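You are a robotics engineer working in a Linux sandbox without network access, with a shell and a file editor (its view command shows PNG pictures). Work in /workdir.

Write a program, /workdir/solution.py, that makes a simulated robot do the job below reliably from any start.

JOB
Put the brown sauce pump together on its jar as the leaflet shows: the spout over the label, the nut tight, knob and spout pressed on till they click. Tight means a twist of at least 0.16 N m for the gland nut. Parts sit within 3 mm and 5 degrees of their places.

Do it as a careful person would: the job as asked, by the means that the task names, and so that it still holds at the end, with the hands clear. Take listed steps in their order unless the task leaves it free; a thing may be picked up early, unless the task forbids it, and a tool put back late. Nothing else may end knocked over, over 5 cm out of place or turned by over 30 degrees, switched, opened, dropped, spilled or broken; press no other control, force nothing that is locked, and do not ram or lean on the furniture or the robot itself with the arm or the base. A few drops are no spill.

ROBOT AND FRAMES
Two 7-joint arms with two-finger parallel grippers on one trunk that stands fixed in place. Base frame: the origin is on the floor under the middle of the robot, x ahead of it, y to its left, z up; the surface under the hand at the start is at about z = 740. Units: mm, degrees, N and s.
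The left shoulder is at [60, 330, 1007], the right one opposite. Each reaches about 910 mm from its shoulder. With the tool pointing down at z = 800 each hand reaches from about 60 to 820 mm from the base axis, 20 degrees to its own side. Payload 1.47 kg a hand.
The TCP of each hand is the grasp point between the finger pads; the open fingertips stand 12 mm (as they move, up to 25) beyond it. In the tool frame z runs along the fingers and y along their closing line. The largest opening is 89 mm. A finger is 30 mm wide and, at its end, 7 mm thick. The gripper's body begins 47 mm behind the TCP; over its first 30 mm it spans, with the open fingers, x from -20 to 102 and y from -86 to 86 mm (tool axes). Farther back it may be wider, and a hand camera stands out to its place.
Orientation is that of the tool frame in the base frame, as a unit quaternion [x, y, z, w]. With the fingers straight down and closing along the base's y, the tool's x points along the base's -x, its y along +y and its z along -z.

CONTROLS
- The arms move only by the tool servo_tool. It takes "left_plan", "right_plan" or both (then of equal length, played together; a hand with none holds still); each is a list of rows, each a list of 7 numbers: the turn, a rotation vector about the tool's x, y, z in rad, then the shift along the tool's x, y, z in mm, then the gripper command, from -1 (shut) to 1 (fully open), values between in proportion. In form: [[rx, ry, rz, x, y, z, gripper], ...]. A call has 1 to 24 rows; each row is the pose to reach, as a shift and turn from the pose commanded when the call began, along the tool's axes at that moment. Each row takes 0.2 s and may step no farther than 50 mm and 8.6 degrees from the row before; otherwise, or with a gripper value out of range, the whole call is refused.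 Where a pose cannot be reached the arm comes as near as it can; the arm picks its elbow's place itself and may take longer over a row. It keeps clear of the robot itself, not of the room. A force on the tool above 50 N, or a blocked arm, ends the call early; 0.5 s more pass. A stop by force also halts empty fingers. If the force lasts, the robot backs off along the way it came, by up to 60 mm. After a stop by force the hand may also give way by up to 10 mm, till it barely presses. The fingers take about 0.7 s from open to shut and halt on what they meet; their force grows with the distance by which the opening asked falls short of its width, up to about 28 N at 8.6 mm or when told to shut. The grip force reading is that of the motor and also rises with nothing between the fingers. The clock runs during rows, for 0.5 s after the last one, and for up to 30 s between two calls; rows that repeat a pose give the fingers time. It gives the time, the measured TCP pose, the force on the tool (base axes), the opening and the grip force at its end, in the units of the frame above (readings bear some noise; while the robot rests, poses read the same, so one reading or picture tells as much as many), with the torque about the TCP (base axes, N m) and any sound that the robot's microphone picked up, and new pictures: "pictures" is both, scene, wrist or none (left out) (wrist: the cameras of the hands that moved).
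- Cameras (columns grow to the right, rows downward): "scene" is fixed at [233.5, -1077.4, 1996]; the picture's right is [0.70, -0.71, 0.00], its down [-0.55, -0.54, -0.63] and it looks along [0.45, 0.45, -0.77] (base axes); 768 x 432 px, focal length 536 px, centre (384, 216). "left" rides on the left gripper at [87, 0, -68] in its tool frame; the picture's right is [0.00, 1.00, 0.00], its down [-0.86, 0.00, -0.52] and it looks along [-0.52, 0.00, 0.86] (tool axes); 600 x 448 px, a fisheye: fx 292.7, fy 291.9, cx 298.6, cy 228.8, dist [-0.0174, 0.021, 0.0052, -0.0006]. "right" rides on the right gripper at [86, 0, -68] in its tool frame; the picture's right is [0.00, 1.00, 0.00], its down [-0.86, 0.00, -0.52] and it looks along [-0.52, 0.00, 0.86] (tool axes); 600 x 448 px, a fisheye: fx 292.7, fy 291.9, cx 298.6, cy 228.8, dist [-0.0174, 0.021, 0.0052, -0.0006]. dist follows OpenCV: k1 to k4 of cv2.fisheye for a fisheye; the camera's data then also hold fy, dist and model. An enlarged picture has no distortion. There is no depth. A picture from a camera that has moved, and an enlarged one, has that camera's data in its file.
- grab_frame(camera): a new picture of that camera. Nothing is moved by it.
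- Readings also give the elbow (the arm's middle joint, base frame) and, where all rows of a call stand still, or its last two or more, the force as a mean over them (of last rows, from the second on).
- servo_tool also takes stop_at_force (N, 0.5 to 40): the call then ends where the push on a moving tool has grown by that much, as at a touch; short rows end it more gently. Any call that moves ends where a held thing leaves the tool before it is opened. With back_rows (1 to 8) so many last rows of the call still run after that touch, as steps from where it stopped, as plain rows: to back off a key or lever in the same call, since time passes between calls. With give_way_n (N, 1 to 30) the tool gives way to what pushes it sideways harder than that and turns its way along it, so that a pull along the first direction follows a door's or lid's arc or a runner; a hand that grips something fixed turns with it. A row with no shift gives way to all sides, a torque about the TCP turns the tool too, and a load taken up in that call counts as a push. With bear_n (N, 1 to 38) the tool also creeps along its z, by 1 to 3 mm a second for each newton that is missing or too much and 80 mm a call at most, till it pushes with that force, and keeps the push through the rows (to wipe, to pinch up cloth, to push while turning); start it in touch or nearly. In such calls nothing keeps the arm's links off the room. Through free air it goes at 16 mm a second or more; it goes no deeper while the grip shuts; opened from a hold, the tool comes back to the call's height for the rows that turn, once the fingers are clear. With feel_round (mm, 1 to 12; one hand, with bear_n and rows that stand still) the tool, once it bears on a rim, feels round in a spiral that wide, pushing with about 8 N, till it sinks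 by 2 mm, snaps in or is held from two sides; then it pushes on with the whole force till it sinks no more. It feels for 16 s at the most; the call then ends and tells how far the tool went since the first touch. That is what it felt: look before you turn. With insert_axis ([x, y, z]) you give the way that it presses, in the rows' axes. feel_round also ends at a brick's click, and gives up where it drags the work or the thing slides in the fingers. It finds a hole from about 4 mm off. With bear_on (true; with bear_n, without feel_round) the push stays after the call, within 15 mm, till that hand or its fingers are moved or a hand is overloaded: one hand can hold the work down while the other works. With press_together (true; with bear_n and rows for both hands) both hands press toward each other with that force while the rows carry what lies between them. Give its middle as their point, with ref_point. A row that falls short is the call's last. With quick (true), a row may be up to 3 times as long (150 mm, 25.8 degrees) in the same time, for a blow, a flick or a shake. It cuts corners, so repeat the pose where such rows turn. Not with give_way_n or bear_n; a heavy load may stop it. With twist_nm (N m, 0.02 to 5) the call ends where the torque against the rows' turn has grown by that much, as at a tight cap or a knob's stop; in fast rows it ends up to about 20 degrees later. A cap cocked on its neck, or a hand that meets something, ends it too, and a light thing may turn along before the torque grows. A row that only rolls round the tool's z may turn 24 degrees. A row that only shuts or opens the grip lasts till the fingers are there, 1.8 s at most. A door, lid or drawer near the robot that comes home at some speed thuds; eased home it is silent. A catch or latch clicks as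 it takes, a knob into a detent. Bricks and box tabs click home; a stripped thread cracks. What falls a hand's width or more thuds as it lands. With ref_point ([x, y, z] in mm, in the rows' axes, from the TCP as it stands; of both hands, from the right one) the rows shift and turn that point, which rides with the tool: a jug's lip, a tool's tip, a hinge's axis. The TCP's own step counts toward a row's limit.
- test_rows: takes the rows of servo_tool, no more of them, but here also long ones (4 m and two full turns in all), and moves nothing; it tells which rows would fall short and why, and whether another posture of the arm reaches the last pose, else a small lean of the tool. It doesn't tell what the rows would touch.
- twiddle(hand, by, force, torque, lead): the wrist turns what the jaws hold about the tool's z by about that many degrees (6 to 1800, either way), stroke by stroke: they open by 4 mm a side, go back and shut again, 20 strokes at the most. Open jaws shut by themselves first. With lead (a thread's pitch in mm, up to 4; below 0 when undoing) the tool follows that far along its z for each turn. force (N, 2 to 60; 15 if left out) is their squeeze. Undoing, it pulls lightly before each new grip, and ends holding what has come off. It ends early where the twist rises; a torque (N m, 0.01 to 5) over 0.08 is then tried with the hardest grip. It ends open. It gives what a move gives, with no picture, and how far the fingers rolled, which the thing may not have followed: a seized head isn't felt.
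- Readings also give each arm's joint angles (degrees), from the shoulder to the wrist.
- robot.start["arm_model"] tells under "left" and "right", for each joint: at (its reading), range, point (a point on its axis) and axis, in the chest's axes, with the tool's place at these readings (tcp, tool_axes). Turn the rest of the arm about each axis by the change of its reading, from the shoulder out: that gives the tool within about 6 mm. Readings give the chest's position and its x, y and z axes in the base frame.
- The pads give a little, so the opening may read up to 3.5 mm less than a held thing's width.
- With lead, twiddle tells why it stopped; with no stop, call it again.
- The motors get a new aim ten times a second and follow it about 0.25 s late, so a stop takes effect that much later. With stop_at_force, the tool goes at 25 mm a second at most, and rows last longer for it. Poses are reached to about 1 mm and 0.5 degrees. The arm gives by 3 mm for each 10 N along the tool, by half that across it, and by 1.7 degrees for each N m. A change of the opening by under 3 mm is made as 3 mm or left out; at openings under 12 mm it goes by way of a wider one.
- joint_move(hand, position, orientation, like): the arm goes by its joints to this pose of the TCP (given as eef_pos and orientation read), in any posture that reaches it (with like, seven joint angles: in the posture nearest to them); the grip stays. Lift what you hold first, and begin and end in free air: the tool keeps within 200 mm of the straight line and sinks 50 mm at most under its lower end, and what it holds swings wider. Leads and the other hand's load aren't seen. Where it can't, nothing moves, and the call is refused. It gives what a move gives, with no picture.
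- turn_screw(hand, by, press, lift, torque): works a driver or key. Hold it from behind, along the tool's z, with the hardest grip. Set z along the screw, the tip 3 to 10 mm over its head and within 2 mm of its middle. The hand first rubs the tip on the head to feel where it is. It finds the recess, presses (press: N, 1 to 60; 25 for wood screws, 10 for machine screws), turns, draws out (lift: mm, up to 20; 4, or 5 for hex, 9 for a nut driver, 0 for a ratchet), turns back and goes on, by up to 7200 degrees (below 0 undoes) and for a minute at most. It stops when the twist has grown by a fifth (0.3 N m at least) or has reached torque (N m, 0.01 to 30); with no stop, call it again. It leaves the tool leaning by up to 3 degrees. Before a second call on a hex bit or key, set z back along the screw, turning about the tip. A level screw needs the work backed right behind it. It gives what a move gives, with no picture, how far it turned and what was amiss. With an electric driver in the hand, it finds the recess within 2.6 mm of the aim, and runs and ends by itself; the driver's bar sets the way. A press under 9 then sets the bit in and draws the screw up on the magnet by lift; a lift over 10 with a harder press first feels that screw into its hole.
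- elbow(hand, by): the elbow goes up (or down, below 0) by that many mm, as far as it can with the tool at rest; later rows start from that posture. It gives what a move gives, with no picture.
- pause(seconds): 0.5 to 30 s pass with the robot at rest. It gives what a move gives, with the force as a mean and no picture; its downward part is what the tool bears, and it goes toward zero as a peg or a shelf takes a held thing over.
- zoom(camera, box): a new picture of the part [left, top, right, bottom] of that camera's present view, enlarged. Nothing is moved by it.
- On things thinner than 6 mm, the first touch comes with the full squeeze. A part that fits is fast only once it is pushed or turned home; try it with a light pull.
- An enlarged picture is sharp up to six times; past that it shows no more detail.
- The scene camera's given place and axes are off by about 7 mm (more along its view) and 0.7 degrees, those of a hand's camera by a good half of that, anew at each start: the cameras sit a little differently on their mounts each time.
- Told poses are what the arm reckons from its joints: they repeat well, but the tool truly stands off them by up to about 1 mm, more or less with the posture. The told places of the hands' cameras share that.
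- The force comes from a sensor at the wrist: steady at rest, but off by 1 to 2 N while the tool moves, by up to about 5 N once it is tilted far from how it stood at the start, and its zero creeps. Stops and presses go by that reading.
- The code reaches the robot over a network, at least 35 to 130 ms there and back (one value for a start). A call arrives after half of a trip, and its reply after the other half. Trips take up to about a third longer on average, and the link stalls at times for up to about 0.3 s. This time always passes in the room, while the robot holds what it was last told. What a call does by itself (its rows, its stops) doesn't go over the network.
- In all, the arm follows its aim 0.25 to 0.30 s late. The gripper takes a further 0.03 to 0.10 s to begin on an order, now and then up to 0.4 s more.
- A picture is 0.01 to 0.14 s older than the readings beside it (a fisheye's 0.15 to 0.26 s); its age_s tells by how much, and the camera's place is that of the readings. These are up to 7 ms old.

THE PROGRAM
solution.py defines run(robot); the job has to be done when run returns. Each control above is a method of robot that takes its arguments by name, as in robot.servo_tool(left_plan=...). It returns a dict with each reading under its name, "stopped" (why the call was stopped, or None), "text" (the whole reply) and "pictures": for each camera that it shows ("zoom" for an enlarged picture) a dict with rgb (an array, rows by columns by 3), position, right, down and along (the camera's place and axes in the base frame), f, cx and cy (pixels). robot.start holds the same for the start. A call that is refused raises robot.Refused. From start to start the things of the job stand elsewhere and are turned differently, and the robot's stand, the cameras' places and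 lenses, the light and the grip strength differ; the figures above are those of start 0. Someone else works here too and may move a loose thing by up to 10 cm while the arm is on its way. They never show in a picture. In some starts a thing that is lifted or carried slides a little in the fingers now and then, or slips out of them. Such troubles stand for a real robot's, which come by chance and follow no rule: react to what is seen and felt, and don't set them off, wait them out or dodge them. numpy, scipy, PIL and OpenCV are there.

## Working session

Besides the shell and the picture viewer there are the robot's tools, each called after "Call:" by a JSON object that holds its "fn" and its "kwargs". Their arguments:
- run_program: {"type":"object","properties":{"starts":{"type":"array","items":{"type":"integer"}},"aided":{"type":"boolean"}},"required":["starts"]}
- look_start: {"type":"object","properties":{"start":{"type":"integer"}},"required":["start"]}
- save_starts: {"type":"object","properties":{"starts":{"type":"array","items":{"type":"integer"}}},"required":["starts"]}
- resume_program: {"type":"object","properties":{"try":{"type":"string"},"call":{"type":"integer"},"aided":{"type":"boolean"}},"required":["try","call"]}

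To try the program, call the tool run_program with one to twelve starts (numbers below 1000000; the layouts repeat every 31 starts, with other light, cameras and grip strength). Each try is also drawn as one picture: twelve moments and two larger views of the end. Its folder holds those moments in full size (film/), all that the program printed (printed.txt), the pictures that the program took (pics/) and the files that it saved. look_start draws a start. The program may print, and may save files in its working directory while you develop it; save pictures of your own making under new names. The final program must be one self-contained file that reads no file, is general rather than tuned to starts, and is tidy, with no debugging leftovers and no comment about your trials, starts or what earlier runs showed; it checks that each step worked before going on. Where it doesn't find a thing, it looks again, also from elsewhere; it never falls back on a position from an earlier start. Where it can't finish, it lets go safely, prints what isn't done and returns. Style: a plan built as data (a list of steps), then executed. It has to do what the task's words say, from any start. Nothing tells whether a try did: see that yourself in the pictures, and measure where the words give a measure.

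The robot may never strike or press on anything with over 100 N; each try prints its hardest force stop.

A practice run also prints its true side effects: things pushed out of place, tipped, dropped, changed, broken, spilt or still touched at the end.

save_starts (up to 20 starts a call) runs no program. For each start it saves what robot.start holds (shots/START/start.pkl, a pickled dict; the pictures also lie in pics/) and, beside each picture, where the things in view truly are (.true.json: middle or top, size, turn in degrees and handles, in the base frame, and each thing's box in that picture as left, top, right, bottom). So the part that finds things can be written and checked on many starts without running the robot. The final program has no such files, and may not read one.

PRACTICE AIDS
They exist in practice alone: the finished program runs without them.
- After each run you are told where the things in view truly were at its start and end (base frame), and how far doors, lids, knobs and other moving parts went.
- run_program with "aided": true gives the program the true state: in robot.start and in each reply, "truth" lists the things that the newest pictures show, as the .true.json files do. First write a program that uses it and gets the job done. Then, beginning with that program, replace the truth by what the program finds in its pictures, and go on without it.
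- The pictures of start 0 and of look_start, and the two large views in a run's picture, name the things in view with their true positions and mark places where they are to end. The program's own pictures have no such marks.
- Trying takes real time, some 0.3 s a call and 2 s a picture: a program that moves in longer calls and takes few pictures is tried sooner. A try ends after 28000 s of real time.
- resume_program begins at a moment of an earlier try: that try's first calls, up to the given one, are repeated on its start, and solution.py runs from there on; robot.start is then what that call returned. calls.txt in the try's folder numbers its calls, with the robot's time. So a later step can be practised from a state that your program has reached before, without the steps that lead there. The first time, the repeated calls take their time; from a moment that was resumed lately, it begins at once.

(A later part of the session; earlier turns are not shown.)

```bash
cd /workdir; sed -n 1,420p dev/d_job.py
```

```text
# ---------------------------------------------------------------- the job

WORK_SPOT = np.array([395.0, 35.0, TABLE])
JAR_YAW = -90.0  # the label faces the robot
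ENTERED = 4.5    # a part that has come this far past a rim is inside it
TWIST = 0.3      # N m on the nut
ATTEMPTS = 6
MOUNT_SLACK = np.array([4, 4, 4, 0.5, 0.5, 0.5])

# The offsets by which a part feels round for its opening. The aim is least sure along the camera's view, which is x.
PROBES = sorted((np.array([0.6 * (i + j % 2 / 2), 0.52 * j, 0]) for i in range(-4, 5) for j in range(-3, 4)),
                key=lambda offset: np.hypot(offset[0], 1.6 * offset[1]))[:25]


@dataclass(frozen=True)
class Fitting:
    """How a part goes in. Each place is a host and a point for the part's foot, in that host's frame."""

    seat: tuple         # the place where it belongs
    gates: tuple        # the place of each rim that it has to pass, from the top down
    drop: float = 0.0   # how far above its seat it is let go
    click: bool = False
    sighting: tuple = (0, 0, 45)  # from the first gate to where it is held for aiming


FITTINGS = {
    LID: Fitting((JAR, (0, 0, 87)), [(JAR, (0, 0, 95))], sighting=(0, 110, 45)),
    SEAL: Fitting((LID, (0, 22, 20.3)), [(LID, (0, 22, 28))], drop=4),
    BARREL: Fitting((LID, (0, 22, -69.3)), [(SEAL, (0, 0, 10.5))]),
    BALL: Fitting((BARREL, (0, 0, 4)), [(BARREL, (0, 0, 115))], drop=108.5),
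    SPRING: Fitting((BARREL, (0, 0, 6.3)), [(BARREL, (0, 0, 115))], drop=71),
    PLUNGER: Fitting((BARREL, (0, 0, 66.3)), [(BARREL, (0, 0, 115))]),
    GUIDE: Fitting((BARREL, (0, 0, 107.8)), [(PLUNGER, (0, 0, 99)), (BARREL, (0, 0, 115))]),
    NUT: Fitting((LID, (0, 22, 26)), [(PLUNGER, (0, 0, 63))], sighting=(0, 0, 115)),
    KNOB: Fitting((PLUNGER, (0, 0, 87)), [(PLUNGER, (0, 0, 99))], click=True, sighting=(0, 0, 55)),
    SPOUT: Fitting((LID, (0, -40, 13.4)), [(LID, (0, -40, 23.8))], click=True, sighting=(-30, 0, 70)),
}
SUNK = (BALL, SPRING)         # the parts that drop to the bottom of the barrel
TIGHT_NUT = Pose([0, 22, 20])  # in the lid's frame


class Job:
    def __init__(self, robot):
        self.robot = robot
        self.left, self.right = Hand(robot, "left"), Hand(robot, "right")
        self.poses = {}    # where each thing was last known to be
        self.astray = {}   # the parts that may lie anyhow, with the point at which they were let go or lost
        self.built = []    # the jar and what has been put on it
        self.depth = None  # the x of the table's near edge and of the leaflet's foot
        self.setbacks = 0  # in the present step; choices vary more with each

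    # ---- room to move

    def others(self, hand):
        """Points all over the known things that a hand does not hold."""
        return np.vstack([pose(thing.points) for thing, pose in self.poses.items() if thing is not hand.part])

    def skyline(self, hand, *poses):
        """The height at which a hand, with what it holds, passes over everything."""
        return max(self.others(hand)[:, 2].max(), 860.0) + 22.0 + max(hand.hang(pose) for pose in poses)

    def floor(self, points):
        """The height of the table, board or lid under each point."""
        levels = np.full(len(points), TABLE)
        for thing in (PEG_BOARD, DRYING_BOARD, *self.built[1:2]):
            for shape in thing.shapes:
                levels[shape.outside(self.poses[thing].inverse()(points)) < 1.5] = self.poses[thing].p[2] + shape.top
        return levels

    def room(self, points, *ignored):
        """The least distance from the points to the known things and to the leaflet, which leans away."""
        gaps = [(self.depth[1] + (points[:, 2] - TABLE) / 3 - points[:, 0]).min()]
        for thing, pose in self.poses.items():
            if thing not in ignored:
                gaps.append(thing.gap(pose.inverse()(points)).min())
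        return min(gaps)

    def low_route(self, hand, target):
        """The way for a held part: rising no sooner and no farther than the things on the way ask for."""
        things, own = self.others(hand), hand.points
        things = things[things[:, 2] > TABLE + 22]
        line, route, height = hand.line(hand.aim, target, 19, 9.5), [], hand.aim.p[2]
        for here, ahead in zip([hand.aim] + line, line):
            offsets = own @ ahead.R.T
            radii, distances = np.hypot(*offsets[:, :2].T), np.hypot(*(things - here.p)[:, :2].T)
            order = np.argsort(distances)
            tops = np.maximum.accumulate(np.r_[TABLE + 20, things[order, 2]])[np.searchsorted(distances[order], radii + 35)]
            needed = (tops - offsets[:, 2] + 15 + 0.2 * np.minimum(radii, 100)).max()
            if needed > max(height, here.p[2]):
                route.append(hand.raised(here, needed))
            height = max(height, needed)
            route.append(hand.raised(ahead, height))
        return route

    def travel(self, hand, target):
        """Goes up, across, and down to the target."""
        if hand.part:
            hand.move(*self.low_route(hand, target), target)
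        else:
            height = max(self.skyline(hand, hand.aim, target), min(hand.aim.p[2], target.p[2]))
            hand.move(*(hand.raised(pose, height) for pose in [hand.aim] + hand.line(hand.aim, target, 115, 21)), target)

    def park(self, hand):
        place = hand.above([380, 400 * hand.side], 1050)
        if hand.aim.distance(place) > 10:
            self.travel(hand, place)
        if hand.twisted:
            with suppress(self.robot.Refused):
                hand.unwind(place)

    def partner(self, hand):
        return self.right if hand is self.left else self.left

    def take_turn(self, hand):
        """Gives one hand the room."""
        self.park(self.partner(hand))
        if hand.twisted:
            self.park(hand)
        return hand

    def hand_for(self, point):
        return self.take_turn(self.left if point[1] > 60 else self.right)

    def hover(self, hand, pose):
        """Goes to a pose for looking, or as much higher as the things below ask for."""
        pose = hand.within_reach(pose)
        while self.room(pose(hand.outline(hand.opening)), hand.part) < 15:
            pose = hand.within_reach(pose.shifted(10 * UP))
        self.travel(hand, pose)

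    # ---- finding things

    def screens(self, thing, hand=None):
        """What may hide a thing from a hand's camera."""
        others = [(other.shapes, self.poses[other]) for other in self.built if other is not thing]
        return others + ([(hand.part.shapes, hand.pose * hand.hold)] if hand and hand.part else [])

    def note(self, thing, pose):
        """Records a thing's pose; what rides on it goes along."""
        riders = [part for part, (board, _) in HOMES.items() if board is thing and part not in self.built]
        if thing in self.built[:2]:
            riders = self.built
        change = pose * self.poses[thing].inverse()
        for rider in riders:
            self.poses[rider] = change * self.poses[rider]
        self.poses[thing] = pose
        self.astray.pop(thing, None)

    def recognise(self, hand, thing, guess):
        """The pose of a thing near the guess, from a close look where the hand stands; None if it isn't there."""
        view = hand.look(guess([0, 0, thing.height / 2]), max(thing.radius, thing.height / 2) + 25)
        screens = self.screens(thing, hand)
        yaws = np.arange(-8, 9, 2) if thing.period else [0]
        slack = hand.doubt + [2, 2, 1 if thing.radius > 50 else 0, thing.wobble, thing.wobble, 2 if thing.period else 0]
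        options = []
        for score, pose in sweep(thing, view, guess.turned(yaws), 20, 1.5 if thing.period else 1.0, 2, screens):
            fit = fit_edges(thing.shapes, pose, [view], slack, (2.2 if thing.period else 1.6) + hand.doubt[2] / 3, screens)
            if fit.support >= thing.support and not thing.belied(fit.pose, view):
                options.append((score + fit.support - 0.01 * min(apart(fit.pose.p, guess.p), 5), fit.pose))
        return best(options) if options else None

    def inspect(self, hand, thing, guess):
        yaw = guess.yaw - 90 if thing is SPOUT else hand.easy_yaw(guess.p)
        height = max(guess.p[2] + thing.height + 80, 885, self.skyline(hand, pointing_down(guess.p)) if hand.part else 0)
        self.hover(hand, pointing_down([*guess.p[:2], height], yaw) * Pose([-20, 0, 0]))
        return self.recognise(hand, thing, guess)

    def candidates(self, hand, thing):
        """Likely poses of a thing: where it was, and then what views of the surroundings suggest."""
        yield self.poses[thing]
        for shift in ([-40, 0, 0], [-40, 90 * hand.side, 0], [-120, -50 * hand.side, 0]):
            last = self.poses[thing]
            self.hover(hand, hand.above(last.p + shift, 1060))
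            view = hand.look()
            yaws = np.arange(-45, 46, 4) if thing.period else [0]
            for _, pose in sweep(thing, view, last.turned(yaws), 140, np.clip(thing.radius / 10, 1.5, 5), 2, self.screens(thing, hand)):
                yield pose

    def find(self, hand, thing):
        for guess in self.candidates(hand, thing):
            pose = self.inspect(hand, thing, guess)
            if pose:
                self.note(thing, pose)
                return pose
        raise Setback(f"the {thing.name} is not to be seen")

    def survey(self):
        """Finds the boards, the jar and the barrel from above."""
        shift = np.r_[np.random.uniform(-40, 40, 2), 0] if self.poses else np.zeros(3)
        views = {}
        for hand, y in ((self.left, 330), (self.right, -160)):
            hand.opening = hand.FULL_OPENING
            hand.unwind(pointing_down(shift + [500, y, 1130], 10 * hand.side))
            views[hand] = hand.look()
        board_yaws = np.arange(-135, -44, 3)
        self.poses = {}
        for thing, hands, middle, radius, yaws, step in (
                (DRYING_BOARD, [self.left], [640, 310], 200, board_yaws, 6),
                (PEG_BOARD, [self.right], [630, -160], 200, board_yaws, 6),
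                (JAR, [self.left, self.right], [630, 80], 200, np.arange(0, 180, 5), 5),
                (BARREL, [self.left], [470, 400], 230, [0], 2.5)):
            found = [result for hand in hands for result in sweep(thing, views[hand], Pose([*middle, TABLE]).turned(yaws), radius, step, 1)]
            if not found:
                raise Setback(f"the {thing.name} is not to be seen")
            self.poses[thing] = best(found)
        for part, (board, home) in HOMES.items():
            self.poses[part] = self.poses[board] * home
        self.depth = self.poses[DRYING_BOARD].p[0] + np.array([-430.0, 175.0])

    def true_camera(self, thing):
        """Measures how a camera sits on its hand, by looking at a round thing from five sides."""
        hand = self.hand_for(self.poses[thing].p)
        hand.opening = hand.FULL_OPENING
        told, level = hand.mount, self.poses[thing].p[2]
        start = self.poses[thing] = upright([*self.find(hand, thing).p[:2], level])
        top = UP * thing.height
        views, spots, x = [], [], np.zeros(8)

        def residuals(x):
            misses = [(view.pixels(start.p + top + [*x[6:], 0], told.nudged(x[:6])) - spot)
                      * np.linalg.norm(view.eye - start.p - top) / view.lens["f"] for view, spot in zip(views, spots)]
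            return np.r_[np.concatenate(misses) / 0.4, x[:6] / MOUNT_SLACK]

        for turned, height, sideways in ((0, 140, 0), (0, 40, 0), (90, 100, 60), (180, 140, 0), (180, 40, 0)):
            place = start.shifted([*x[6:], 0])
            tool = pointing_down(place.p + top + UP * height, hand.easy_yaw(place.p) + turned * hand.side)
            hand.move(hand.within_reach(tool * Pose([0, sideways, 0])))
            view = hand.look(place.p + top, 40)
            view.mount = told.nudged(x[:6])
            found = sweep(thing, view, [place], 22, 1.0, 1)
            if not found:
                raise Setback(f"the {thing.name} is no longer in its place")
            views.append(view)
            spots.append(view.pixels(found[0][1].p + top))
            x = least_squares(residuals, x).x
        views[0].mount = told.nudged(x[:6])
        fit = fit_edges(thing.shapes, start.shifted([*x[6:], 0]), views, [2, 2, 0, 0, 0, 0], 1.2, mount_slack=MOUNT_SLACK)
        if fit.support < thing.support or np.abs(residuals(x)[:-6]).max() > 5:
            raise Setback(f"the views of the {thing.name} don't agree")
        hand.mount, hand.doubt, self.poses[thing] = views[0].mount, np.zeros(6), fit.pose

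    # ---- parts that are not where they were

    def overview(self, point):
        hand = self.hand_for(point)
        hand.opening = hand.FULL_OPENING
        self.hover(hand, hand.above(point, 1050))
        return hand.look()

    def see_board(self, board):
        """Measures anew where a board lies."""
        last = self.poses[board]
        view = self.overview(last.p)
        for _, pose in sweep(board, view, last.turned(range(-45, 46, 3)), 120, 5, 1):
            fit = fit_edges(board.shapes, pose, [view], [5, 5, 0, 0, 0, 3], 6)
            if fit.support > board.support:
                self.note(board, fit.pose)

    def leads(self, view, part):
        """Where a view shows something that is not accounted for and might be the part, the likeliest first."""
        for thing, pose in self.poses.items():
            if thing is not part:
                view.discount(pose(thing.points), 3)
                view.discount(pose(thing.marks), 9)
        span = np.arange(-220, 221, 4.0)
        grid = np.array([[x, y, 0] for x in span for y in span]) + [*view.eye[:2], 0]
        near, far = max(self.depth[0], 210), self.depth[1]
        grid = grid[(near < grid[:, 0]) & (grid[:, 0] < far)]
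        grid[:, 2] = self.floor(grid)
        jar = self.poses[JAR].inverse()
        grid = grid[view.sees(grid) & ~hidden(JAR.shapes, jar(grid), jar(view.eye))]
        strengths, leads = view.sample(view.corners(), view.pixels(grid))[:, 0], []
        for _ in range(5):
            k = strengths.argmax()
            slope = (view.eye - grid[k]) * [1, 1, 0] / (view.eye - grid[k])[2]
            rests = [pose.shifted(slope * (pose(part.middle) - grid[k])[2])
                     for tilt in part.rests for pose in part.resting(grid[k], tilt)]
            for score, pose in sweep(part, view, rests, part.size + 4, np.clip(part.size / 15, 1.5, 4), 1):
                leads.append((score * strengths[k], pose(part.middle)))
            strengths[np.linalg.norm(grid - grid[k], axis=1) < max(part.size, 20)] = 0
        return sorted((lead for lead in leads if lead[1][0] > near), key=lambda lead: -lead[0])

    def identify(self, part, point, views, expected):
        """The pose of a part near a point, however it lies, from close views; None if it isn't there."""
        levels = np.unique(self.floor(point + np.vstack([ring(0.7 * part.size, 0), [0, 0, 0]])))
        screens, spin, options = self.screens(part), 0 if part is BALL else 6, []

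        def refine(pose, views, rise, lean, reach=2.5):
            return fit_edges(part.shapes, pose, views, [3, 3, rise, lean, lean, spin], reach, screens, part.middle)

        for order in (views, views[::-1]):
            starts = [pose for pose in expected if apart(pose(part.middle), point) < 25 and order is views]
            askew = [pose.turned_about(part.middle, turn([0, 0, heading]) @ [0, tilt, 0])
                     for pose in starts for tilt in (0, 12, 25, 40, 155) for heading in range(0, 360, 30 if tilt else 360)]
            starts += [pose for _, pose in sweep(part, order[0], askew, 15, 1.5, 4, screens)] if askew else []
            for level, tilt in product(levels, part.rests):
                rests = part.resting(np.r_[point[:2], level], tilt)
                found = sweep(part, order[0], rests, 20, max(part.size / 45, 1.5), 3 if rests[1:] else 2, screens)
                starts += [pose for _, pose in found]
            for pose in starts:
                options.append((0.0, refine(pose, views, 0, 0)))
                if part is not BALL:
                    fit = refine(refine(refine(pose, order[:1], 1, 6).pose, order[:2], 6, 6, 3.0).pose, views, 6, 6)
                    points = fit.pose(part.points)
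                    options.append((0.05 + 0.01 * min(abs((points[:, 2] - self.floor(points)).min()), 10), fit))
        for _, fit in sorted(options, key=lambda option: option[1].count * (0.3 + option[0] - option[1].support)):
            seated = part.mismatch(fit.pose, self.seat(part)) < 8  # its host's edges look much like its own there
            needed = part.support * (1.05 if seated else 0.55 if part is SPRING else 0.78)
            unhidden = sum(len(shown_edges(part.shapes, fit.pose, view, 1.5)[0]) for view in views)
            if fit.support > needed and (seated or fit.count > 0.45 * unhidden) and not all(part.belied(fit.pose, view) for view in views):
                return fit.pose
        return None

    def examine(self, part, point, expected, again=False):
        """Looks for a part near a point from four sides."""
        hand = self.hand_for(point)
        hand.opening = hand.FULL_OPENING
        views = []
        for turned in (0, 20, 80, 100):
            tool = pointing_down(point + UP * (95 + 0.6 * part.height), hand.easy_yaw(point) + turned * hand.side)
            self.hover(hand, tool * Pose([-20, 0, 0]))
            views.append(hand.look(point, part.size + 25))
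        pose = self.identify(part, point, views, expected)
        if pose and apart(pose(part.middle), point) > 18 and not again:  # seen only at the pictures' edge
            return self.examine(part, pose(part.middle), expected, again=True)
        return pose

    def places_to_try(self, part, start, expected):
        """Where a part may have got to from a point: a place that it fits into, or whatever views of the table suggest."""
        if part in self.astray:
            yield from (pose(part.middle) for pose in expected if apart(pose(part.middle), start) < 30)
        weaker = []
        for station in [start] + sorted(product((380, 600), (-330, -110, 130, 380)), key=lambda s: apart(s, start)):
            leads = self.leads(self.overview(station[:2] + np.random.uniform(-8, 8, 2) * self.setbacks), part)
            yield from (point for merit, point in leads[:2] if merit > 0.1)
            weaker += leads
        yield from (point for _, point in sorted(weaker, key=lambda lead: -lead[0])[:16])

    def search(self, part):
        """Finds a part that has fallen or has been moved."""
        start = self.astray.get(part, self.poses[part].p)
        expected, tried = [self.poses[part], self.seat(part), *(self.place(*gate) for gate in FITTINGS[part].gates)], []
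        if part in SUNK and self.lies_in_barrel(self.hand_for(self.seat(part).p), part):
            return self.seat(part)
        for point in self.places_to_try(part, start, expected):
            if all(apart(point, other) > 12 for other in tried):
                tried.append(point)
                with suppress(Setback):
                    if pose := self.examine(part, point, expected):
                        return pose
        raise Setback(f"the {part.name} is not to be seen")

    def locate(self, part):
        """Looks for a loose part: where it was, where its board has got to, and then everywhere."""
        def in_place():
            hand = self.hand_for(self.poses[part].p)
            hand.opening = part.opening
            return self.inspect(hand, part, self.poses[part])

        pose = None if part in self.astray else in_place()
        if not pose:
            for board in (DRYING_BOARD, PEG_BOARD):
                self.see_board(board)
            self.find(self.hand_for(self.poses[JAR].p), self.base)
            pose = None if part in self.astray else in_place()
        self.note(part, pose or self.search(part))
        return self.poses[part]

    # ---- the jar

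    def jar_route(self, jar):
        """The poses by which the jar slides out from between the boards, to a spot where it can be turned."""
        rim = JAR.shapes[0].outline(10.0)[0] @ jar.R.T
        spots = [WORK_SPOT + [x, y, 0] for x in range(-20, 41, 10) for y in range(-80, 121, 10)]
        spot = max(spots, key=lambda p: min(self.room(p[None], JAR) - JAR.radius, 25) - 0.1 * apart(p, WORK_SPOT))
        bends = [(jar.p + spot) / 2 + [x, y, 0] for x in (-30, 0, 30) for y in range(-90, 91, 15)]

        def merit(bend):
            way = np.r_[np.linspace(jar.p, bend, 8)[1:], np.linspace(bend, spot, 8)]
            return min(self.room((way[:, None] + rim).reshape(-1, 3), JAR), 15) - 0.02 * apart(bend, (jar.p + spot) / 2)

        return [Pose(p, jar.R) for p in (max(bends, key=merit), spot)]

    def slide_jar(self, route, spins):
        """Takes the jar by a wall, slides it along the route and turns it by one of the spins."""
        jar, options = self.poses[JAR], []
        for hand in (self.left, self.right):
            for wall, yaw in (([50, 0], 90), ([-50, 0], 90), ([0, 65], 0), ([0, -65], 0)):
                for grip in (jar * pointing_down([*wall, 90], yaw + flip) for flip in (0, 180)):
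                    for spin in spins:
                        swept = hand.bearing(route[-1].p) - hand.bearing(jar.p)
                        extent = max(abs(hand.winding(grip) + turned) for turned in (0, -swept, spin - swept))
                        merit = min(hand.reach_left(grip), 60) - 0.05 * extent - 3 * max(extent - 125, 0)
                        options.append((merit, (hand, jar.inverse() * grip, spin)))
        hand, grip, spin = best(options)
        self.take_turn(hand)
        hand.opening = 30
        jar = self.find(hand, JAR)
        self.close_on(hand, JAR, jar * grip, 40)
        way = [pose * grip for pose in (jar, *route)]
        way += [route[-1].nudged([0, 0, 0, 0, 0, spin * share]) * grip for share in np.linspace(0, 1, 13)[1:]]
        hand.move(*(pose.shifted(UP) for pose in way), step=15, swing=5)
        self.let_go(hand, 40)

    def shows_label(self, hand):
        """Whether the label is on the jar's side toward the robot."""
        jar = self.poses[JAR]
        self.hover(hand, hand.above(jar([0, -95, 0]), TABLE + 160))
        view = hand.look(jar([0, -67, 50]), 70)

        def brightness(xs, zs):
            return view.brightness(jar([[x, -67.3, z] for x in xs for z in zs]))

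        return brightness(range(-25, 26, 5), range(35, 66, 5)) < 0.7 * brightness(range(-35, 36, 5), (10, 14, 82, 86))

    def bring_jar(self):
        """Stands the jar where both hands reach it, with its label toward the robot."""
        for _ in range(6):
```

```bash
cd /workdir; sed -n 420,780p dev/d_job.py
```

```text
        for _ in range(6):
            hand = self.hand_for(self.poses[JAR].p)
            hand.opening = hand.FULL_OPENING
            jar = self.find(hand, JAR)
            spin = wrap(JAR_YAW - jar.yaw, 180)
            jar = self.poses[JAR] = upright(jar.p, JAR_YAW - spin)
            route = self.jar_route(jar)
            if apart(jar.p, route[-1].p) > 25 or abs(spin) > 10:
                self.slide_jar(route, [spin])
                continue
            labelled = self.shows_label(hand)
            if self.find(hand, JAR).distance(jar) > 6:
                continue
            if labelled:
                self.built = [JAR]
                return
            self.slide_jar(route[-1:], [spin + 180, spin - 180])
        raise Setback("the jar does not stand with its label to the front")

    # ---- taking and letting go

    def ease(self, hand, part, tool):
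        """How well a hand can take a part at a pose: within its reach, and clear of the other things."""
        outline = np.vstack([tool(hand.outline(part.opening)), tool(hand.outline(part.width))])
        room = self.room(outline, part, PEG_BOARD, DRYING_BOARD, LID)
        sunk = max((self.floor(outline) + 1 - outline[:, 2]).max(), 0)
        across = (-hand.side * tool([[0, 0, 0], [0, 0, -247]])[:, 1]).max()  # toward the other arm
        return (3 * min(hand.reach_left(tool.shifted(35 * UP)), 12) + 2 * min(room, 10) + 8 * min(room - 1, 0) - 8 * sunk
                - 3 * max(abs(hand.winding(tool)) - 145, 0) - 3 * max(across - 170, 0) + np.random.uniform(0, 3 * self.setbacks))

    def best_grip(self, hand, part):
        """The tool's pose for taking a standing part by its top, leaning only as far as the reach asks for."""
        pose, options = self.poses[part], []
        tips = pose(part.tips)
        for turned, along in product([0] if part is SPOUT else range(0, 281, 20), (0, -9, 9)):
            yaw = -90 if part is SPOUT else hand.easy_yaw(tips) + turned * hand.side - pose.yaw
            for lean in sorted(range(-27, 28, 3), key=abs):
                tool = pose * leaning(part.tips, yaw, lean) * Pose([along, 0, -fingertip(part.width)])
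                tool = tool.shifted(UP * 15 * abs(np.sin(np.radians(lean))))
                options.append((self.ease(hand, part, tool) - 0.3 * abs(lean) - 0.03 * turned - 2 * abs(along), tool))
                if hand.reach_left(tool.shifted(35 * UP)) > 12:
                    break
        return best(options)

    def righting_lean(self, hand, part, tool, hold):
        """The lean that stands a held part up, or else lays it from its head on its side, or else leaves it as it is."""
        present = np.degrees(np.arctan2(tool.R[2, 0], -tool.R[2, 2]))
        wanted = np.degrees(np.arctan2(hold.R[0, 2], -hold.R[2, 2]))
        if not hand.suits(part, hold):
            return present
        if hand.LEANS[0] <= wanted <= hand.LEANS[1]:
            return wanted
        return hand.LEANS[1] if abs(wrap(wanted - present)) > 135 else present

    def side_grip(self, part):
        """The hand and pose for taking a fallen part, so that leaning the hand stands it up or comes nearest to that."""
        pose, options = self.poses[part], []
        turns = range(0, 360, 30) if pose.tilt > 165 else (0, 180)
        for hand, turned, lean, along in product((self.left, self.right), turns, range(-28, 29, 7), (-7, 0, 6, 11)):
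            tool = leaning(pose([0, 0, part.waist]), pose.heading + turned, lean) * Pose([-along, 0, 10 - fingertip(part.width)])
            fingers = tool(hand.outline(part.width))
            short = np.clip((self.floor(fingers) + 1.5 - fingers[:, 2]).max() / np.cos(np.radians(lean)), 0, 12)
            tool = tool * Pose([0, 0, -short])
            hold = tool.inverse() * pose
            tilt = (leaning([0, 0, 0], 0, self.righting_lean(hand, part, tool, hold)) * hold).tilt
            merit = -0.4 * tilt - 6 * max(short - 5, 0) - 0.4 * abs(along) - 0.1 * abs(lean) + 0.02 * hand.side * pose.p[1]
            options.append((merit + self.ease(hand, part, tool), (hand, tool)))
        return best(options)

    def close_on(self, hand, thing, grip, height):
        """Comes down on a thing from this height and shuts the fingers on it."""
        self.hover(hand, grip.shifted(UP * height))
        if not hand.move(hand.within_reach(grip.shifted(UP * height)), grip.shifted(2 * UP), step=5, stop_at_force=5):
            raise Setback(f"the fingers met something above the {thing.name}")
        hand.settle(grip)
        opening = hand.opening
        if thing.soft:  # fingers that shut fast ride up over rubber
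            for width in np.arange(2 * thing.radius + 3, thing.width + 3, -6):
                hand.open_to(width)
        hand.open_to(0)
        if not thing.width - 4 < hand.width < thing.width + 10:
            hand.open_to(opening)
            raise Setback(f"the fingers missed the {thing.name}")
        hand.part, hand.hold = thing, hand.pose.inverse() * self.poses[thing]

    def pick(self, part):
        """Takes a part, first standing it up if it has fallen over. Gives the hand, or None if it is in its seat."""
        for _ in range(6):
            pose = self.locate(part)
            if part.mismatch(pose, self.seat(part)) < 2.5:
                return None
            self.astray[part] = pose(part.middle)  # until it is in its seat
            if pose.tilt < (8 if part.soft else FALLEN):
                hand = self.hand_for(pose.p)
                hand.opening = part.opening
                self.close_on(hand, part, self.best_grip(hand, part), part.height - part.tips[2] + 17)
                hand.shift(pose.R @ UP * 30, step=8)
                return hand
            hand, grip = self.side_grip(part)
            self.take_turn(hand).opening = part.opening
            self.close_on(hand, part, grip, 45)
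            if part is SPOUT and self.righting_lean(hand, part, grip, hand.hold) > 45:
                return hand
            self.set_down(hand)
        raise Setback(f"the {part.name} does not stay on its feet")

    def let_go(self, hand, way):
        """Opens the fingers and draws them back."""
        part = hand.part
        self.poses[part], hand.part = hand.pose * hand.hold, None
        hand.open_to(part.opening)
        hand.move(hand.within_reach(hand.aim * Pose([0, 0, -way])), step=15)

    def free_spot(self, hand):
        """The tool's pose for putting the held part on the table: standing if the hold allows it, else handy to take again."""
        part, options = hand.part, []
        lean = self.righting_lean(hand, part, hand.aim, hand.hold)
        if part is SPOUT and lean > 45:  # it can't stand on the table
            lean -= part.rests[1]
        if hand.suits(part, hand.hold):
            taker, spots = hand, product(range(340, 461, 30), range(130 * hand.side, 421 * hand.side, 30 * hand.side))
        else:
            taker, spots = self.partner(hand), product(range(500, 621, 30), range(-80, 161, 30))
        for spot, yaw in product(spots, [90 * hand.side] if lean > 30 else range(0, 360, 30)):
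            tool = leaning([*spot, TABLE], yaw, lean)
            tool = tool.shifted(UP * hand.hang(tool))
            pose = tool * hand.hold
            awkward = abs(wrap((pose.heading if pose.tilt > FALLEN else yaw) - taker.easy_yaw(spot)))
            room = min(self.room(tool(hand.points), part), spot[0] - self.depth[0] - 30, 70)
            options.append((room + self.ease(hand, part, tool.shifted(5 * UP)) - 0.2 * awkward - 0.05 * abs(spot[1]), tool))
        return best(options)

    def set_down(self, hand):
        part, tool = hand.part, self.free_spot(hand)
        hand.move(*self.low_route(hand, Pose(tool.p + 50 * UP, turn([0, 0, tool.yaw - hand.aim.yaw]) @ hand.aim.R)))
        self.travel(hand, tool.shifted(50 * UP))
        if hand.move(tool.shifted(4 * UP), step=3, stop_at_force=8):
            hand.move(tool.shifted(-8 * UP), step=1.2, stop_at_force=3)
        self.astray[part] = (hand.pose * hand.hold)(part.middle)
        self.let_go(hand, 50)

    # ---- putting a part in

    @property
    def base(self):
        """What the work is measured from: the jar, or the lid once that is on."""
        return self.built[:2][-1]

    def place(self, host, point):
        return self.poses[host] * Pose(point)

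    def seat(self, part):
        return self.place(*FITTINGS[part].seat)

    def tool_for(self, hand, foot):
        """The tool's pose that holds the part upright with its foot at a point, turned as the jar is."""
        if hand.part.period:
            return upright(foot, self.poses[self.base].yaw) * hand.hold.inverse()
        return upright(foot, hand.easy_yaw(foot) - hand.hold.inverse().yaw) * hand.hold.inverse()

    def see_held(self, hand):
        """Measures how the part sits in the fingers. It is taken to have slid only where the picture says so."""
        part = hand.part
        if part.soft:
            return
        view = hand.look((hand.pose * hand.hold)(part.middle), part.size + 10)
        view.tool = Pose()
        spin = 1.0 if part.period else 0.0
        pivot = hand.hold.inverse()([0, 0, 15])
        fit = fit_edges(part.shapes, hand.hold, [view], [1, 0.3, 0.03, *part.rocks, spin], 1.6 + part.rocks[0] / 3, pivot=pivot)
        if fit.support < part.support + 0.2:
            rolls = range(-30, 31, 6) if part.period and hand.hold.tilt < 135 else [0]  # a tube held by its side can roll
            for slide, swing, roll in product((0, 4, 8), (0, -5, 5), rolls):
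                start = hand.hold.turned_about(pivot, [0, swing, 0]).shifted(-slide * hand.pose.R[2]) * upright([0, 0, 0], roll)
                other = fit_edges(part.shapes, start, [view], [2, 0.3, 2, 3 * spin + part.rocks[0], 3, 3 * spin], 3.0, pivot=pivot)
                gain = 0.05 + min(0.03 * part.mismatch(other.pose, fit.pose), 0.1)
                fit = other if other.support > fit.support + gain else fit
        if fit.support < 0.8 * part.support:
            raise Setback(f"the {part.name} does not sit in the fingers as it was taken")
        hand.hold = fit.pose

    def see_host(self, hand, host, point):
        """Measures where the opening of a built part stands."""
        view = hand.look(self.poses[host](point), 32)
        slack = [0.3, 0.3, 0, 2, 2, 0] if host is PLUNGER else [1, 1, 0, 0, 0, 0]
        fit = fit_edges(host.shapes, self.poses[host], [view], slack, 4.0 if host is PLUNGER else 1.6, self.screens(host, hand))
        self.poses[host] = fit.pose

    def take_aim(self, hand):
        """Holds the part above its opening, and looks at both."""
        fitting = FITTINGS[hand.part]
        host, point = fitting.gates[0]
        for _ in range(3):
            foot = self.poses[host](point) + np.multiply(fitting.sighting, [1, hand.side, 1])
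            self.travel(hand, self.tool_for(hand, foot))
            self.see_held(hand)
            last = self.poses[self.base]
            self.note(self.base, self.recognise(hand, self.base, last) or self.find(hand, self.base))
            if apart(last.p, self.poses[self.base].p) < 8:
                break
        for host, point in fitting.gates:
            if host is not JAR:
                self.see_host(hand, host, point)

    def enter(self, hand, mouth, depth):
        """Feels the held part past a rim, touch by touch. Gives the step from the mouth at which it went in."""
        for offset in PROBES + np.random.uniform(-0.3, 0.3, 3) * [1, 1, 0] * min(self.setbacks, 1):
            probe = turn([0, 0, hand.aim.yaw]) @ offset * (2 if hand.part is LID else 1)
            tool = self.tool_for(hand, mouth + probe)
            hand.settle(tool.shifted(2.5 * UP), 0.25)
            free = hand.move(tool.shifted(-depth * UP), step=1.2, stop_at_force=3)
            if free or tool.p[2] - hand.pose.p[2] > min(ENTERED, depth - 0.5):
                return probe
            hand.move(tool.shifted(2.5 * UP))
        raise Setback(f"the {hand.part.name} does not go in")

    def press_home(self, hand, limit):
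        """Pushes straight down till a click is heard or the push reaches the limit."""
        hand.rest()
        idle = hand.force[2]
        for _ in range(12):
            hand.shift(-2 * UP, step=1.5)
            if hand.heard("snap", "click"):
                return True
            if hand.force[2] - idle > limit:
                break
        return False

    def lies_in_barrel(self, hand, part):
        """Looks straight down the barrel, where the ball and then the spring each darken a wider ring of the floor."""
        barrel = self.poses[BARREL]
        tool = hand.above(barrel.p, barrel.p[2] + BARREL.height + 40)
        self.hover(hand, tool.shifted((barrel.p - tool(hand.mount.p)) * [1, 1, 0]))
        view = hand.look(barrel(BARREL.middle), 10)
        fit = fit_edges(BARREL.shapes, barrel, [view], [1, 1, 0, 0, 0, 0], 2.2, self.screens(BARREL))
        shades = [view.brightness(fit.pose(ring(radius, 4))) for radius in (part.radius - 1.5, 8.3, 11, 14)]
        return fit.support > BARREL.support and shades[0] < 0.6 * max(shades)

    def confirm(self, hand, part, seat):
        """Looks whether a part sits in its place, and measures it there."""
        if part in SUNK and self.lies_in_barrel(hand, part):
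            return self.note(part, seat)
        for turned in () if part in SUNK else (0, 40):
            yaw = hand.easy_yaw(seat.p) + turned * hand.side
            self.hover(hand, pointing_down(seat([0, 0, part.height + 70]), yaw) * Pose([-20, 0, 0]))
            view = hand.look(seat([0, 0, part.height]), part.radius + 25)
            slack = [1, 1, 0.05, part.wobble, part.wobble, 2 if part.period else 0]
            fit = fit_edges(part.shapes, seat, [view], slack, 4.0 if part is PLUNGER else 2.2, self.screens(part, hand))
            if fit.support > 0.9 * part.support and apart(fit.pose.p, seat.p) < 2.8:
                return self.note(part, fit.pose)
        raise Setback(f"the {part.name} does not sit in its place")

    def insert(self, hand):
        """Takes the held part past its rims and down to its seat, and lets it go."""
        part, fitting = hand.part, FITTINGS[hand.part]
        self.take_aim(hand)
        seat = self.seat(part)
        end = seat.p[2] + fitting.drop
        for number, (host, point) in enumerate(fitting.gates):
            mouth = self.poses[host](point)
            if not number:
                hand.move(self.tool_for(hand, mouth + 25 * UP))
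            if not hand.move(self.tool_for(hand, mouth + 7 * UP), step=4, stop_at_force=4):
                raise Setback(f"the {part.name} has met something on its way")
            foot = mouth + self.enter(hand, mouth, min(mouth[2] - end, 7.0))
        hand.move(self.tool_for(hand, [*foot[:2], end - (0 if fitting.drop else 1.5)]), step=3, stop_at_force=4)
        home = self.press_home(hand, 22) if fitting.click else True
        self.let_go(hand, 40)
        self.astray[part] = seat(part.middle)
        if not home:
            raise Setback(f"the {part.name} has not clicked")
        self.confirm(hand, part, seat)

    def fit(self, part):
        hand = self.left if self.left.part else self.right if self.right.part else self.pick(part)
        if hand:
            self.insert(hand)
        self.built.append(part)

    def tighten(self):
        """Runs the nut down its thread and then pulls it up, pressing on it so that the jar stands still."""
        hand = self.take_turn(self.right)
        hand.opening = NUT.opening
        seat = self.find(hand, LID) * TIGHT_NUT
        self.close_on(hand, NUT, hand.above(seat.p, self.poses[NUT].p[2] + NUT.tips[2] + fingertip(NUT.width)), 60)
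        hand.part, hand.opening = None, NUT.opening + 5
        for _ in range(3):
            if hand.read(self.robot.twiddle(hand=hand.name, by=1800, lead=2, torque=0.12), 1.0)["stopped"]:
                break
        tight = False
        for _ in range(4):
            hand.move(hand.above(hand.aim.p, hand.aim.p[2]))
            hand.open_to(0)
            stroke = hand.play([hand.aim * Pose(R=turn([0, 0, 2.5 * k])) for k in range(1, 25)], bear_n=12, twist_nm=TWIST)
            tight = "torque" in (stroke["stopped"] or "") and hand.width > NUT.width - 4
            hand.open_to(NUT.opening)
            if tight:
                break
        hand.shift(70 * UP)
        if not tight:
            raise Setback("the nut does not get tight")
        self.confirm(hand, NUT, self.find(hand, LID) * TIGHT_NUT)

    def stand_clear(self):
        for hand in (self.left, self.right):
            self.park(hand)

    def recover(self, start_afresh):
        """Makes ready for another attempt. A part that is still held is kept, or put down to be taken anew."""
        for hand in (self.left, self.right):
            hand.rest(1.5)
            if hand.part is JAR:
                self.let_go(hand, 40)
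            if hand.part and not hand.emptied and start_afresh:
                with suppress(Setback, self.robot.Refused):
                    self.set_down(hand)
            if hand.emptied:
                self.astray[hand.part], hand.part = (hand.pose * hand.hold)(hand.part.middle), None


PLAN = [
    ("look over the table", Job.survey),
    ("true the left camera", Job.true_camera, BARREL),
    ("true the right camera", Job.true_camera, GUIDE),
    ("stand the jar ready", Job.bring_jar),
    ("lay the lid on the jar", Job.fit, LID),
    ("put the seal in the neck", Job.fit, SEAL),
    ("hang the barrel in the seal", Job.fit, BARREL),
    ("drop the ball in the barrel", Job.fit, BALL),
    ("put the spring in the barrel", Job.fit, SPRING),
    ("stand the plunger on the spring", Job.fit, PLUNGER),
    ("slide the guide down the rod", Job.fit, GUIDE),
    ("set the nut on the neck", Job.fit, NUT),
    ("tighten the nut", Job.tighten),
    ("press the knob on", Job.fit, KNOB),
    ("press the spout in", Job.fit, SPOUT),
    ("take the hands away", Job.stand_clear),
]


def run(robot):
    job = Job(robot)
    for number, (title, action, *arguments) in enumerate(PLAN):
        for job.setbacks in range(ATTEMPTS):
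            try:
                action(job, *arguments)
                break
            except (Setback, robot.Refused) as setback:
                print(f"{title}: {setback}")
                with suppress(Setback, robot.Refused):
                    job.recover(start_afresh=job.setbacks % 2 == 1)
        else:
            with suppress(Setback, robot.Refused):
                job.stand_clear()
            print("Not done: " + "; ".join(step[0] for step in PLAN[number:]))
            return
    print("The pump is put together.")
```

```bash
cd /workdir; cat dev/b_hand.py dev/c_things.py
```

```text
# ---------------------------------------------------------------- hands

class Setback(Exception):
    """Something has not worked out; the step may be tried again."""


class Hand:
    """One arm with its gripper and camera."""

    FULL_OPENING = 89.0
    CARRYING_STEP = 10.0  # mm a row
    LEANS = (-28, 75)     # how far it may lean close above the table
    POSTURE = [20, -20, -15, 120, -5, 78, -150]
    GIVE = np.array([0.15, 0.15, 0.3])  # mm for each N, along the tool's axes

    def __init__(self, robot, name):
        self.robot, self.name = robot, name
        self.side = 1 if name == "left" else -1
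        self.shoulder = np.array([60.0, 330.0 * self.side, 1007.0])
        self.doubt = np.array([1, 1, 4, 0.5, 0.5, 0])  # what a fit has to allow for till the camera's mount is measured
        self.lens = robot.start["pictures"][name]
        self.part = self.hold = None  # what it holds, and that thing's pose in the tool's frame
        self.read(robot.start, 1.0)
        self.opening = self.FULL_OPENING if self.width > 85 else 0.0 if self.squeeze > 10 else self.width
        axes = np.stack([self.lens[k] for k in ("right", "down", "along")], 1)
        self.mount = self.pose.inverse() * Pose(self.lens["position"], Rotation.from_matrix(axes).as_matrix())

    def read(self, reply, trust):
        """Takes a reply's readings, and draws the reckoned commanded pose toward them by the share trust."""
        self.reply = reply
        self.pose = Pose(reply[self.name + "_eef_pos"], Rotation.from_quat(reply[self.name + "_orientation"]).as_matrix())
        self.force = np.array(reply[self.name + "_force"], float)
        self.torque = np.array(reply[self.name + "_wrist_torque"], float)
        self.twisted = abs(reply[self.name + "_joint angles"][2]) > 45  # the upper arm has crept round
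        self.width, self.squeeze = reply[self.name + "_grip_width"], reply[self.name + "_grip_force"]
        unloaded = self.pose * Pose(-self.GIVE * (self.force @ self.pose.R))
        aim = getattr(self, "aim", unloaded)
        self.aim = aim.nudged(aim.step_to(unloaded) * (trust if aim.distance(unloaded) < 2.5 else 1.0))
        return reply

    def heard(self, *sounds):
        return any(sound in line for line in self.reply["text"].splitlines() if "heard" in line for sound in sounds)

    def bearing(self, point):
        """The direction of a point from the shoulder."""
        return np.degrees(np.arctan2(point[1] - self.shoulder[1], point[0] - self.shoulder[0]))

    def easy_yaw(self, point):
        """A yaw that the wrist reaches over a point, with the camera on the robot's side of it."""
        return self.side * max(20.0, self.side * self.bearing(point) + 25.0)

    def above(self, point, height):
        return pointing_down([*point[:2], height], self.easy_yaw(point))

    def winding(self, pose):
        """How far the wrist is turned from the middle of its range at a pose."""
        return wrap(pose.yaw - self.bearing(pose.p) - 168.0 * self.side)

    def yaw_of(self, pose):
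        """A pose's yaw, counted through the range that the wrist turns in."""
        return self.winding(pose) + self.bearing(pose.p) + 168.0 * self.side

    def reach_left(self, pose):
        """How much farther from the shoulder the tool could stand."""
        wrist = pose([0, 0, -247]) - self.shoulder
        return 76.0 + np.sqrt(max(645.0 ** 2 - wrist[2] ** 2, 0.0)) - np.hypot(*wrist[:2])

    def within_reach(self, pose):
        return pose.shifted(unit((self.shoulder - pose.p) * [1, 1, 0]) * max(0.0, 12.0 - self.reach_left(pose)))

    def raised(self, pose, height):
        """The pose at this height or above, drawn in as far as the reach asks for."""
        return self.within_reach(pose.shifted(UP * max(height - pose.p[2], 0)))

    def outline(self, opening):
        """Points on the fingers, their links, the camera and the wrist, in the tool's frame."""
        tip = fingertip(opening)
        fingers = [(x, side * (opening / 2 + y), z) for x in (-15, 0, 15) for side in (1, -1)
                   for y, z in ((0, tip), (7, tip), (15, tip - 10), (22, -8), (41, -47))]
        body = [(x, y, z) for x, z in ((-20, -47), (20, -47), (60, -47), (102, -47), (-40, -110), (-45, -200)) for y in (-25, 0, 25)]
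        return np.array(fingers + body)

    @property
    def points(self):
        """Points on the hand and on what it holds, in the tool's frame."""
        return np.vstack([self.outline(self.part.width), self.hold(self.part.points)]) if self.part else self.outline(0)

    def hang(self, pose):
        """How far the hand and what it holds reach below the TCP at a pose."""
        return -(self.points @ pose.R[2]).min()

    @property
    def emptied(self):
        """Whether the fingers have closed farther than the held thing allows."""
        return bool(self.part) and self.width < self.part.width - 4

    def suits(self, part, hold):
        """Whether a part that is held so could be fitted. Held by its side, the spout faces the right way for one arm only."""
        return part is not SPOUT or self.side * hold.R[2, 0] > -0.5

    def play(self, poses, **options):
        """Sends poses as rows, with the present opening."""
        grip = float(np.clip(2 * self.opening / self.FULL_OPENING - 1, -1, 1))
        for first in range(0, len(poses), 24):
            steps = [self.aim.inverse() * pose for pose in poses[first:first + 24]]
            rows = [[*Rotation.from_matrix(s.R).as_rotvec().tolist(), *s.p.tolist(), grip] for s in steps]
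            reply = self.robot.servo_tool(**{self.name + "_plan": rows}, **options)
            self.aim = poses[first + len(rows) - 1]
            self.read(reply, 1.0 if reply["stopped"] or "bear_n" in options or "give_way_n" in options else 0.35)
            if reply["stopped"]:
                break
            if "out of reach" in reply["text"] and self.aim.distance(poses[first + len(rows) - 1]) > 1:
                raise Setback(f"the {self.name} arm does not reach that far")
        return reply

    def line(self, start, end, step, swing):
        """The poses along a straight line, turning the way that the wrist's range allows."""
        spin = self.yaw_of(end) - self.yaw_of(start)
        lean = Rotation.from_matrix((turn([0, 0, spin]) @ start.R).T @ end.R).as_rotvec(degrees=True)
        count = int(max(np.linalg.norm(end.p - start.p) / step, (abs(spin) + np.linalg.norm(lean)) / swing)) + 1
        return [Pose(start.p + (end.p - start.p) * t, turn([0, 0, spin * t]) @ start.R @ turn(lean * t))
                for t in np.arange(1, count + 1) / count]

    def move(self, *targets, step=40.0, swing=7.5, **options):
        """Goes through the targets; True if it got there. A stop that the options don't ask for is a setback."""
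        if self.part:
            step, swing = min(step, self.CARRYING_STEP), min(swing, 5.0)
        poses = [pose for a, b in zip((self.aim, *targets), targets) for pose in self.line(a, b, step, swing)]
        stopped = self.play(poses, **options)["stopped"]
        if self.emptied:
            raise Setback(f"the {self.part.name} has slipped out of the fingers")
        if stopped and not options:
            raise Setback(f"the {self.name} arm was stopped: {stopped}")
        return not stopped

    def shift(self, by, **options):
        return self.move(self.aim.shifted(by), **options)

    def settle(self, target, tolerance=0.35):
        """Goes to a pose and corrects till the readings agree with it."""
        self.move(target, step=10)
        for _ in range(6):
            if apart(self.pose.p, target.p) < tolerance:
                break
            self.move(target)

    def unwind(self, target):
        """Goes to a pose by the joints, into the posture from which the wrist turns freely."""
        self.read(self.robot.joint_move(hand=self.name, position=target.p.tolist(), like=self.POSTURE,
                                        orientation=Rotation.from_matrix(target.R).as_quat().tolist()), 1.0)

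    def open_to(self, opening):
        self.opening = opening
        return self.play([self.aim])

    def rest(self, seconds=0.5):
        return self.read(self.robot.pause(seconds=seconds), 0.0)

    def look(self, point=None, radius=None):
        """A picture at rest: the whole view, or enlarged to show a ball of this radius round the point."""
        self.rest()
        if point is None:
            picture = self.robot.grab_frame(camera=self.name)["pictures"][self.name]
        else:
            seen = (self.pose * self.mount).inverse()(point)
            half = int(np.clip(radius * self.lens["f"] / np.linalg.norm(seen), 50, 150))
            size = np.array(self.lens["rgb"].shape[1::-1])
            u, v = np.clip(project(self.lens, seen), half, size - half).astype(int).tolist()
            picture = self.robot.zoom(camera=self.name, box=[u - half, v - half, u + half, v + half])["pictures"]["zoom"]
        return View(picture, self.pose, self.mount, self.width)


# ---------------------------------------------------------------- the things of the job

TABLE = 740.0
FALLEN = 28.0  # a thing that tilts more than this no longer stands


def ring(radius, height):
    a = np.radians(np.arange(0, 360, 45))
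    return np.stack([radius * np.cos(a), radius * np.sin(a), height + 0 * a], 1)


@dataclass(frozen=True, eq=False)
class Thing:
    """A thing in its own frame: the origin is under its middle, and z is up as the leaflet shows it."""

    name: str
    shapes: tuple
    radius: float
    height: float
    colour: tuple = None        # its colour ...
    patch: np.ndarray = None    # ... at these points where it stands
    flank: np.ndarray = None    # ... and at these where it has fallen over
    period: float = 0.0         # the turn after which it looks the same; 0 if it is round
    wobble: float = 0.0         # how far it may lean where it is kept, in degrees
    support: float = 0.6        # the share of its edges that a true sighting shows
    width: float = 0.0          # the opening at which it is held
    tips: tuple = (0, 0, 0)     # where the fingertips come to
    rocks: tuple = (0, 0)       # how far it may tip between the fingers, sideways and forward, in degrees
    soft: bool = False
    rests: tuple = (0,)         # the tilts at which it can come to rest
    waist: float = 0.0          # the height at which it is taken when it has fallen over
    holes: tuple = ()           # a board's holes and pegs

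    @property
    def opening(self):
        """How far the fingers open to take it and to let it go."""
        return max(2 * self.radius if self.soft else self.width, 12) + 16

    @cached_property
    def points(self):
        """Points all over it."""
        eyes = 900 * np.vstack([np.eye(3), -np.eye(3)]) + 5
        return np.vstack([[0, 0, 0]] + [tuple(shape.edges(eye, 5.0))[0] for shape in self.shapes for eye in eyes])

    @cached_property
    def marks(self):
        """The points at which a picture of it shows corners."""
        if not isinstance(self.shapes[0], Block):
            return self.points
        beyond = np.abs(self.points[1:, :2]) > self.shapes[0].core[:2] + 0.1
        return np.vstack([self.points[1:][beyond[:, 0] == beyond[:, 1]], *(ring(8, 0) + hole for hole in self.holes)])

    @cached_property
    def middle(self):
        return (self.points.min(0) + self.points.max(0)) / 2

    @cached_property
    def size(self):
        """The radius of the ball round its middle that holds it."""
        return np.linalg.norm(self.points - self.middle, axis=1).max()

    def gap(self, points):
        """How far points, given in its frame, lie from it."""
        shape = self.shapes[0]
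        level = shape.outside(points) if isinstance(shape, Block) else np.hypot(*(points - self.middle).T[:2]) - self.radius
        return np.maximum(level, np.abs(points[:, 2] - self.height / 2) - self.height / 2)

    def coloured_at(self, pose):
        """The points that show its colour in a pose, if there are any."""
        return self.patch if pose.tilt < FALLEN else self.flank

    def belied(self, pose, view):
        """Whether a view lacks its colour where a pose would put it. Things without a flank vary too much."""
        points = self.coloured_at(pose)
        if self.flank is None or points is None:
            return False
        return view.sample(view.likeness(self.colour), view.pixels(pose(points))).mean() < 0.1

    def mismatch(self, one, other):
        """How far its foot or its top moves between two poses."""
        ends = [[0, 0, 0], [0, 0, self.height]]
        return np.linalg.norm(one(ends) - other(ends), axis=1).max()

    def resting(self, point, tilt):
        """The poses in which it rests at a tilt, with its middle over a point of a level surface."""
        tilted = Pose(R=turn([0, tilt, 0]))
        pose = tilted.shifted(point - [*tilted(self.middle)[:2], tilted(self.points)[:, 2].min()])
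        count = int(np.clip(1.1 * self.size, 24, 60)) if tilt % 180 or self.period else 1
        return pose.turned(np.arange(count) * 360 / count, self.middle)


SPOUT_PATH = ([(0, 0, 27.6)] + [(0, 13.6 * (np.cos(a) - 1), 57.4 + 13.6 * np.sin(a)) for a in np.radians([0, 22, 45, 68, 90])]
              + [(0, -49.9 - 14.2 * np.sin(a), 56.8 + 14.2 * np.cos(a)) for a in np.radians([0, 23, 47, 70])] + [(0, -68, 48.5)])

PEG_BOARD = Thing("peg board", (Block(110, 140, 9, 0, 20),), 178, 20, (87, 111, 127), ring(95, 20), period=180,
                  holes=((55, 0, 20), (55, 0, 35), (55, 90, 20), (-55, 101, 20)))
DRYING_BOARD = Thing("drying board", (Block(110, 140, 9, 0, 20),), 178, 20, (87, 111, 127), ring(95, 20), period=180,
                     holes=((50, -90, 20), (-50, -100, 20)))
JAR = Thing("jar", (Block(52.5, 67.5, 8.5, 1, 95, 4.8),), 86, 95, (184, 167, 129), ring(35, 94), period=180, support=0.45, width=5)
LID = Thing("lid", (Block(54, 69, 9, 8.4, 11.2), Turned((16, 11.2), (19.7, 11.2), (18.8, 28), (16, 28), at=(0, 22, 0)),
                    Turned((6, 11.2), (10.3, 11.2), (10.3, 23.8), (6, 23.8), at=(0, -40, 0))),
            88, 28, (152, 144, 125), ring(48, 11.2), period=360, support=0.5, width=40, tips=(0, 22, 14), rocks=(0, 1))
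SEAL = Thing("seal", (Turned((13.4, 0), (15.5, 0), (15.5, 8.4), (18.6, 8.4), (18.6, 10.5), (13.4, 10.5)),),
             18.6, 10.5, (181, 82, 70), ring(16, 10.5), ring(16, 5), support=0.75, width=16.5, tips=(0, 0, 4), soft=True, rests=(0, 180), waist=5)
BARREL = Thing("barrel", (Turned((4, 0), (11.2, 0), (12.7, 2), (12.7, 100.3), (18.1, 100.3), (18.1, 103.1), (12.7, 103.1),
                                 (12.7, 115), (9.6, 115), (9.6, 4)),),
               18.1, 115, (16, 15, 12), ring(4, 115), support=0.55, width=25, tips=(0, 0, 104.8), rocks=(0, 1), rests=(0, 87), waist=60)
BALL = Thing("ball", (Sphere(7),), 7, 14, (110, 98, 80), ring(2.5, 13), ring(2.5, 13), support=0.65, width=14, tips=(0, 0, 3.5))
SPRING = Thing("spring", (Turned((7.3, 1.8), (8.8, 1.8), (8.8, 59), (7.3, 59)),), 9, 60, support=0.65, width=18, tips=(0, 0, 41), rocks=(0, 1), rests=(0, 90), waist=30)
PLUNGER = Thing("plunger", (Turned((0, 0), (9.05, 0), (9.05, 13.2), (5, 13.2), (5, 97.4), (3.8, 99), (0, 99)),),
                9, 99, (238, 235, 208), flank=ring(5, 6.5), wobble=2.0, support=0.65, width=10, tips=(0, 0, 78), rocks=(0, 1), rests=(0, 93), waist=55)
GUIDE = Thing("rod guide", (Turned((5.55, 0), (9.1, 0), (9.1, 7.2), (12.85, 7.2), (12.85, 15.55), (5.55, 15.55)),),
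              12.85, 15.55, (238, 235, 208), ring(9, 15.55), ring(8, 11), support=0.75, width=25.6, tips=(0, 0, 8), rests=(0, 62, 90, 180), waist=11)
NUT = Thing("gland nut", (Turned((20, 0), (24.8, 0), (24.8, 37), (24.2, 37), (24.2, 40), (6, 40), (6, 36), (20, 36), plain=(3,)),),
            25, 40, (54, 52, 46), ring(16, 40), width=49.4, tips=(0, 0, 24), rests=(0, 90, 180), waist=20)
KNOB = Thing("knob", (Turned((5, 0), (11, 0), (11, 12), (18.95, 15), (18.95, 22.8), (17, 25.6), (10, 27.5), (0, 28), (0, 15)),),
             19, 28, (112, 67, 43), ring(10, 27), ring(10, 18), support=0.75, width=37.8, tips=(0, 0, 13), rocks=(3, 1.5), rests=(0, 62, 90, 180), waist=18.5)
SPOUT = Thing("spout", (Turned((0, 0), (5.6, 0), (5.6, 10.4), (9.5, 10.4), (9.5, 26.6), (5, 27.6), (0, 27.6), plain=(5,)),
                        Pipe(5, *SPOUT_PATH)),
              45, 76, period=360, wobble=2.0, support=0.65, width=10, tips=(0, -3, 54), rocks=(0, 1), rests=(-96, 96), waist=46)

# Where the boards' pegs and holes hold the parts, in the boards' frames.
HOMES = {
    LID: (DRYING_BOARD, Pose([20, 45, 20])),
    BALL: (DRYING_BOARD, Pose([50, -90, 27])),
    SEAL: (PEG_BOARD, Pose([-70, -100, 20])),
    GUIDE: (PEG_BOARD, Pose([0, -100, 20])),
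    KNOB: (PEG_BOARD, Pose([68, -95, 20])),
    NUT: (PEG_BOARD, Pose([-50, -25, 20])),
    SPRING: (PEG_BOARD, Pose([55, 0, 20])),
    PLUNGER: (PEG_BOARD, Pose([55, 90, 6])),
    SPOUT: (PEG_BOARD, Pose([-55, 101, 11.5], turn([9, 0, 0]))),
}
```

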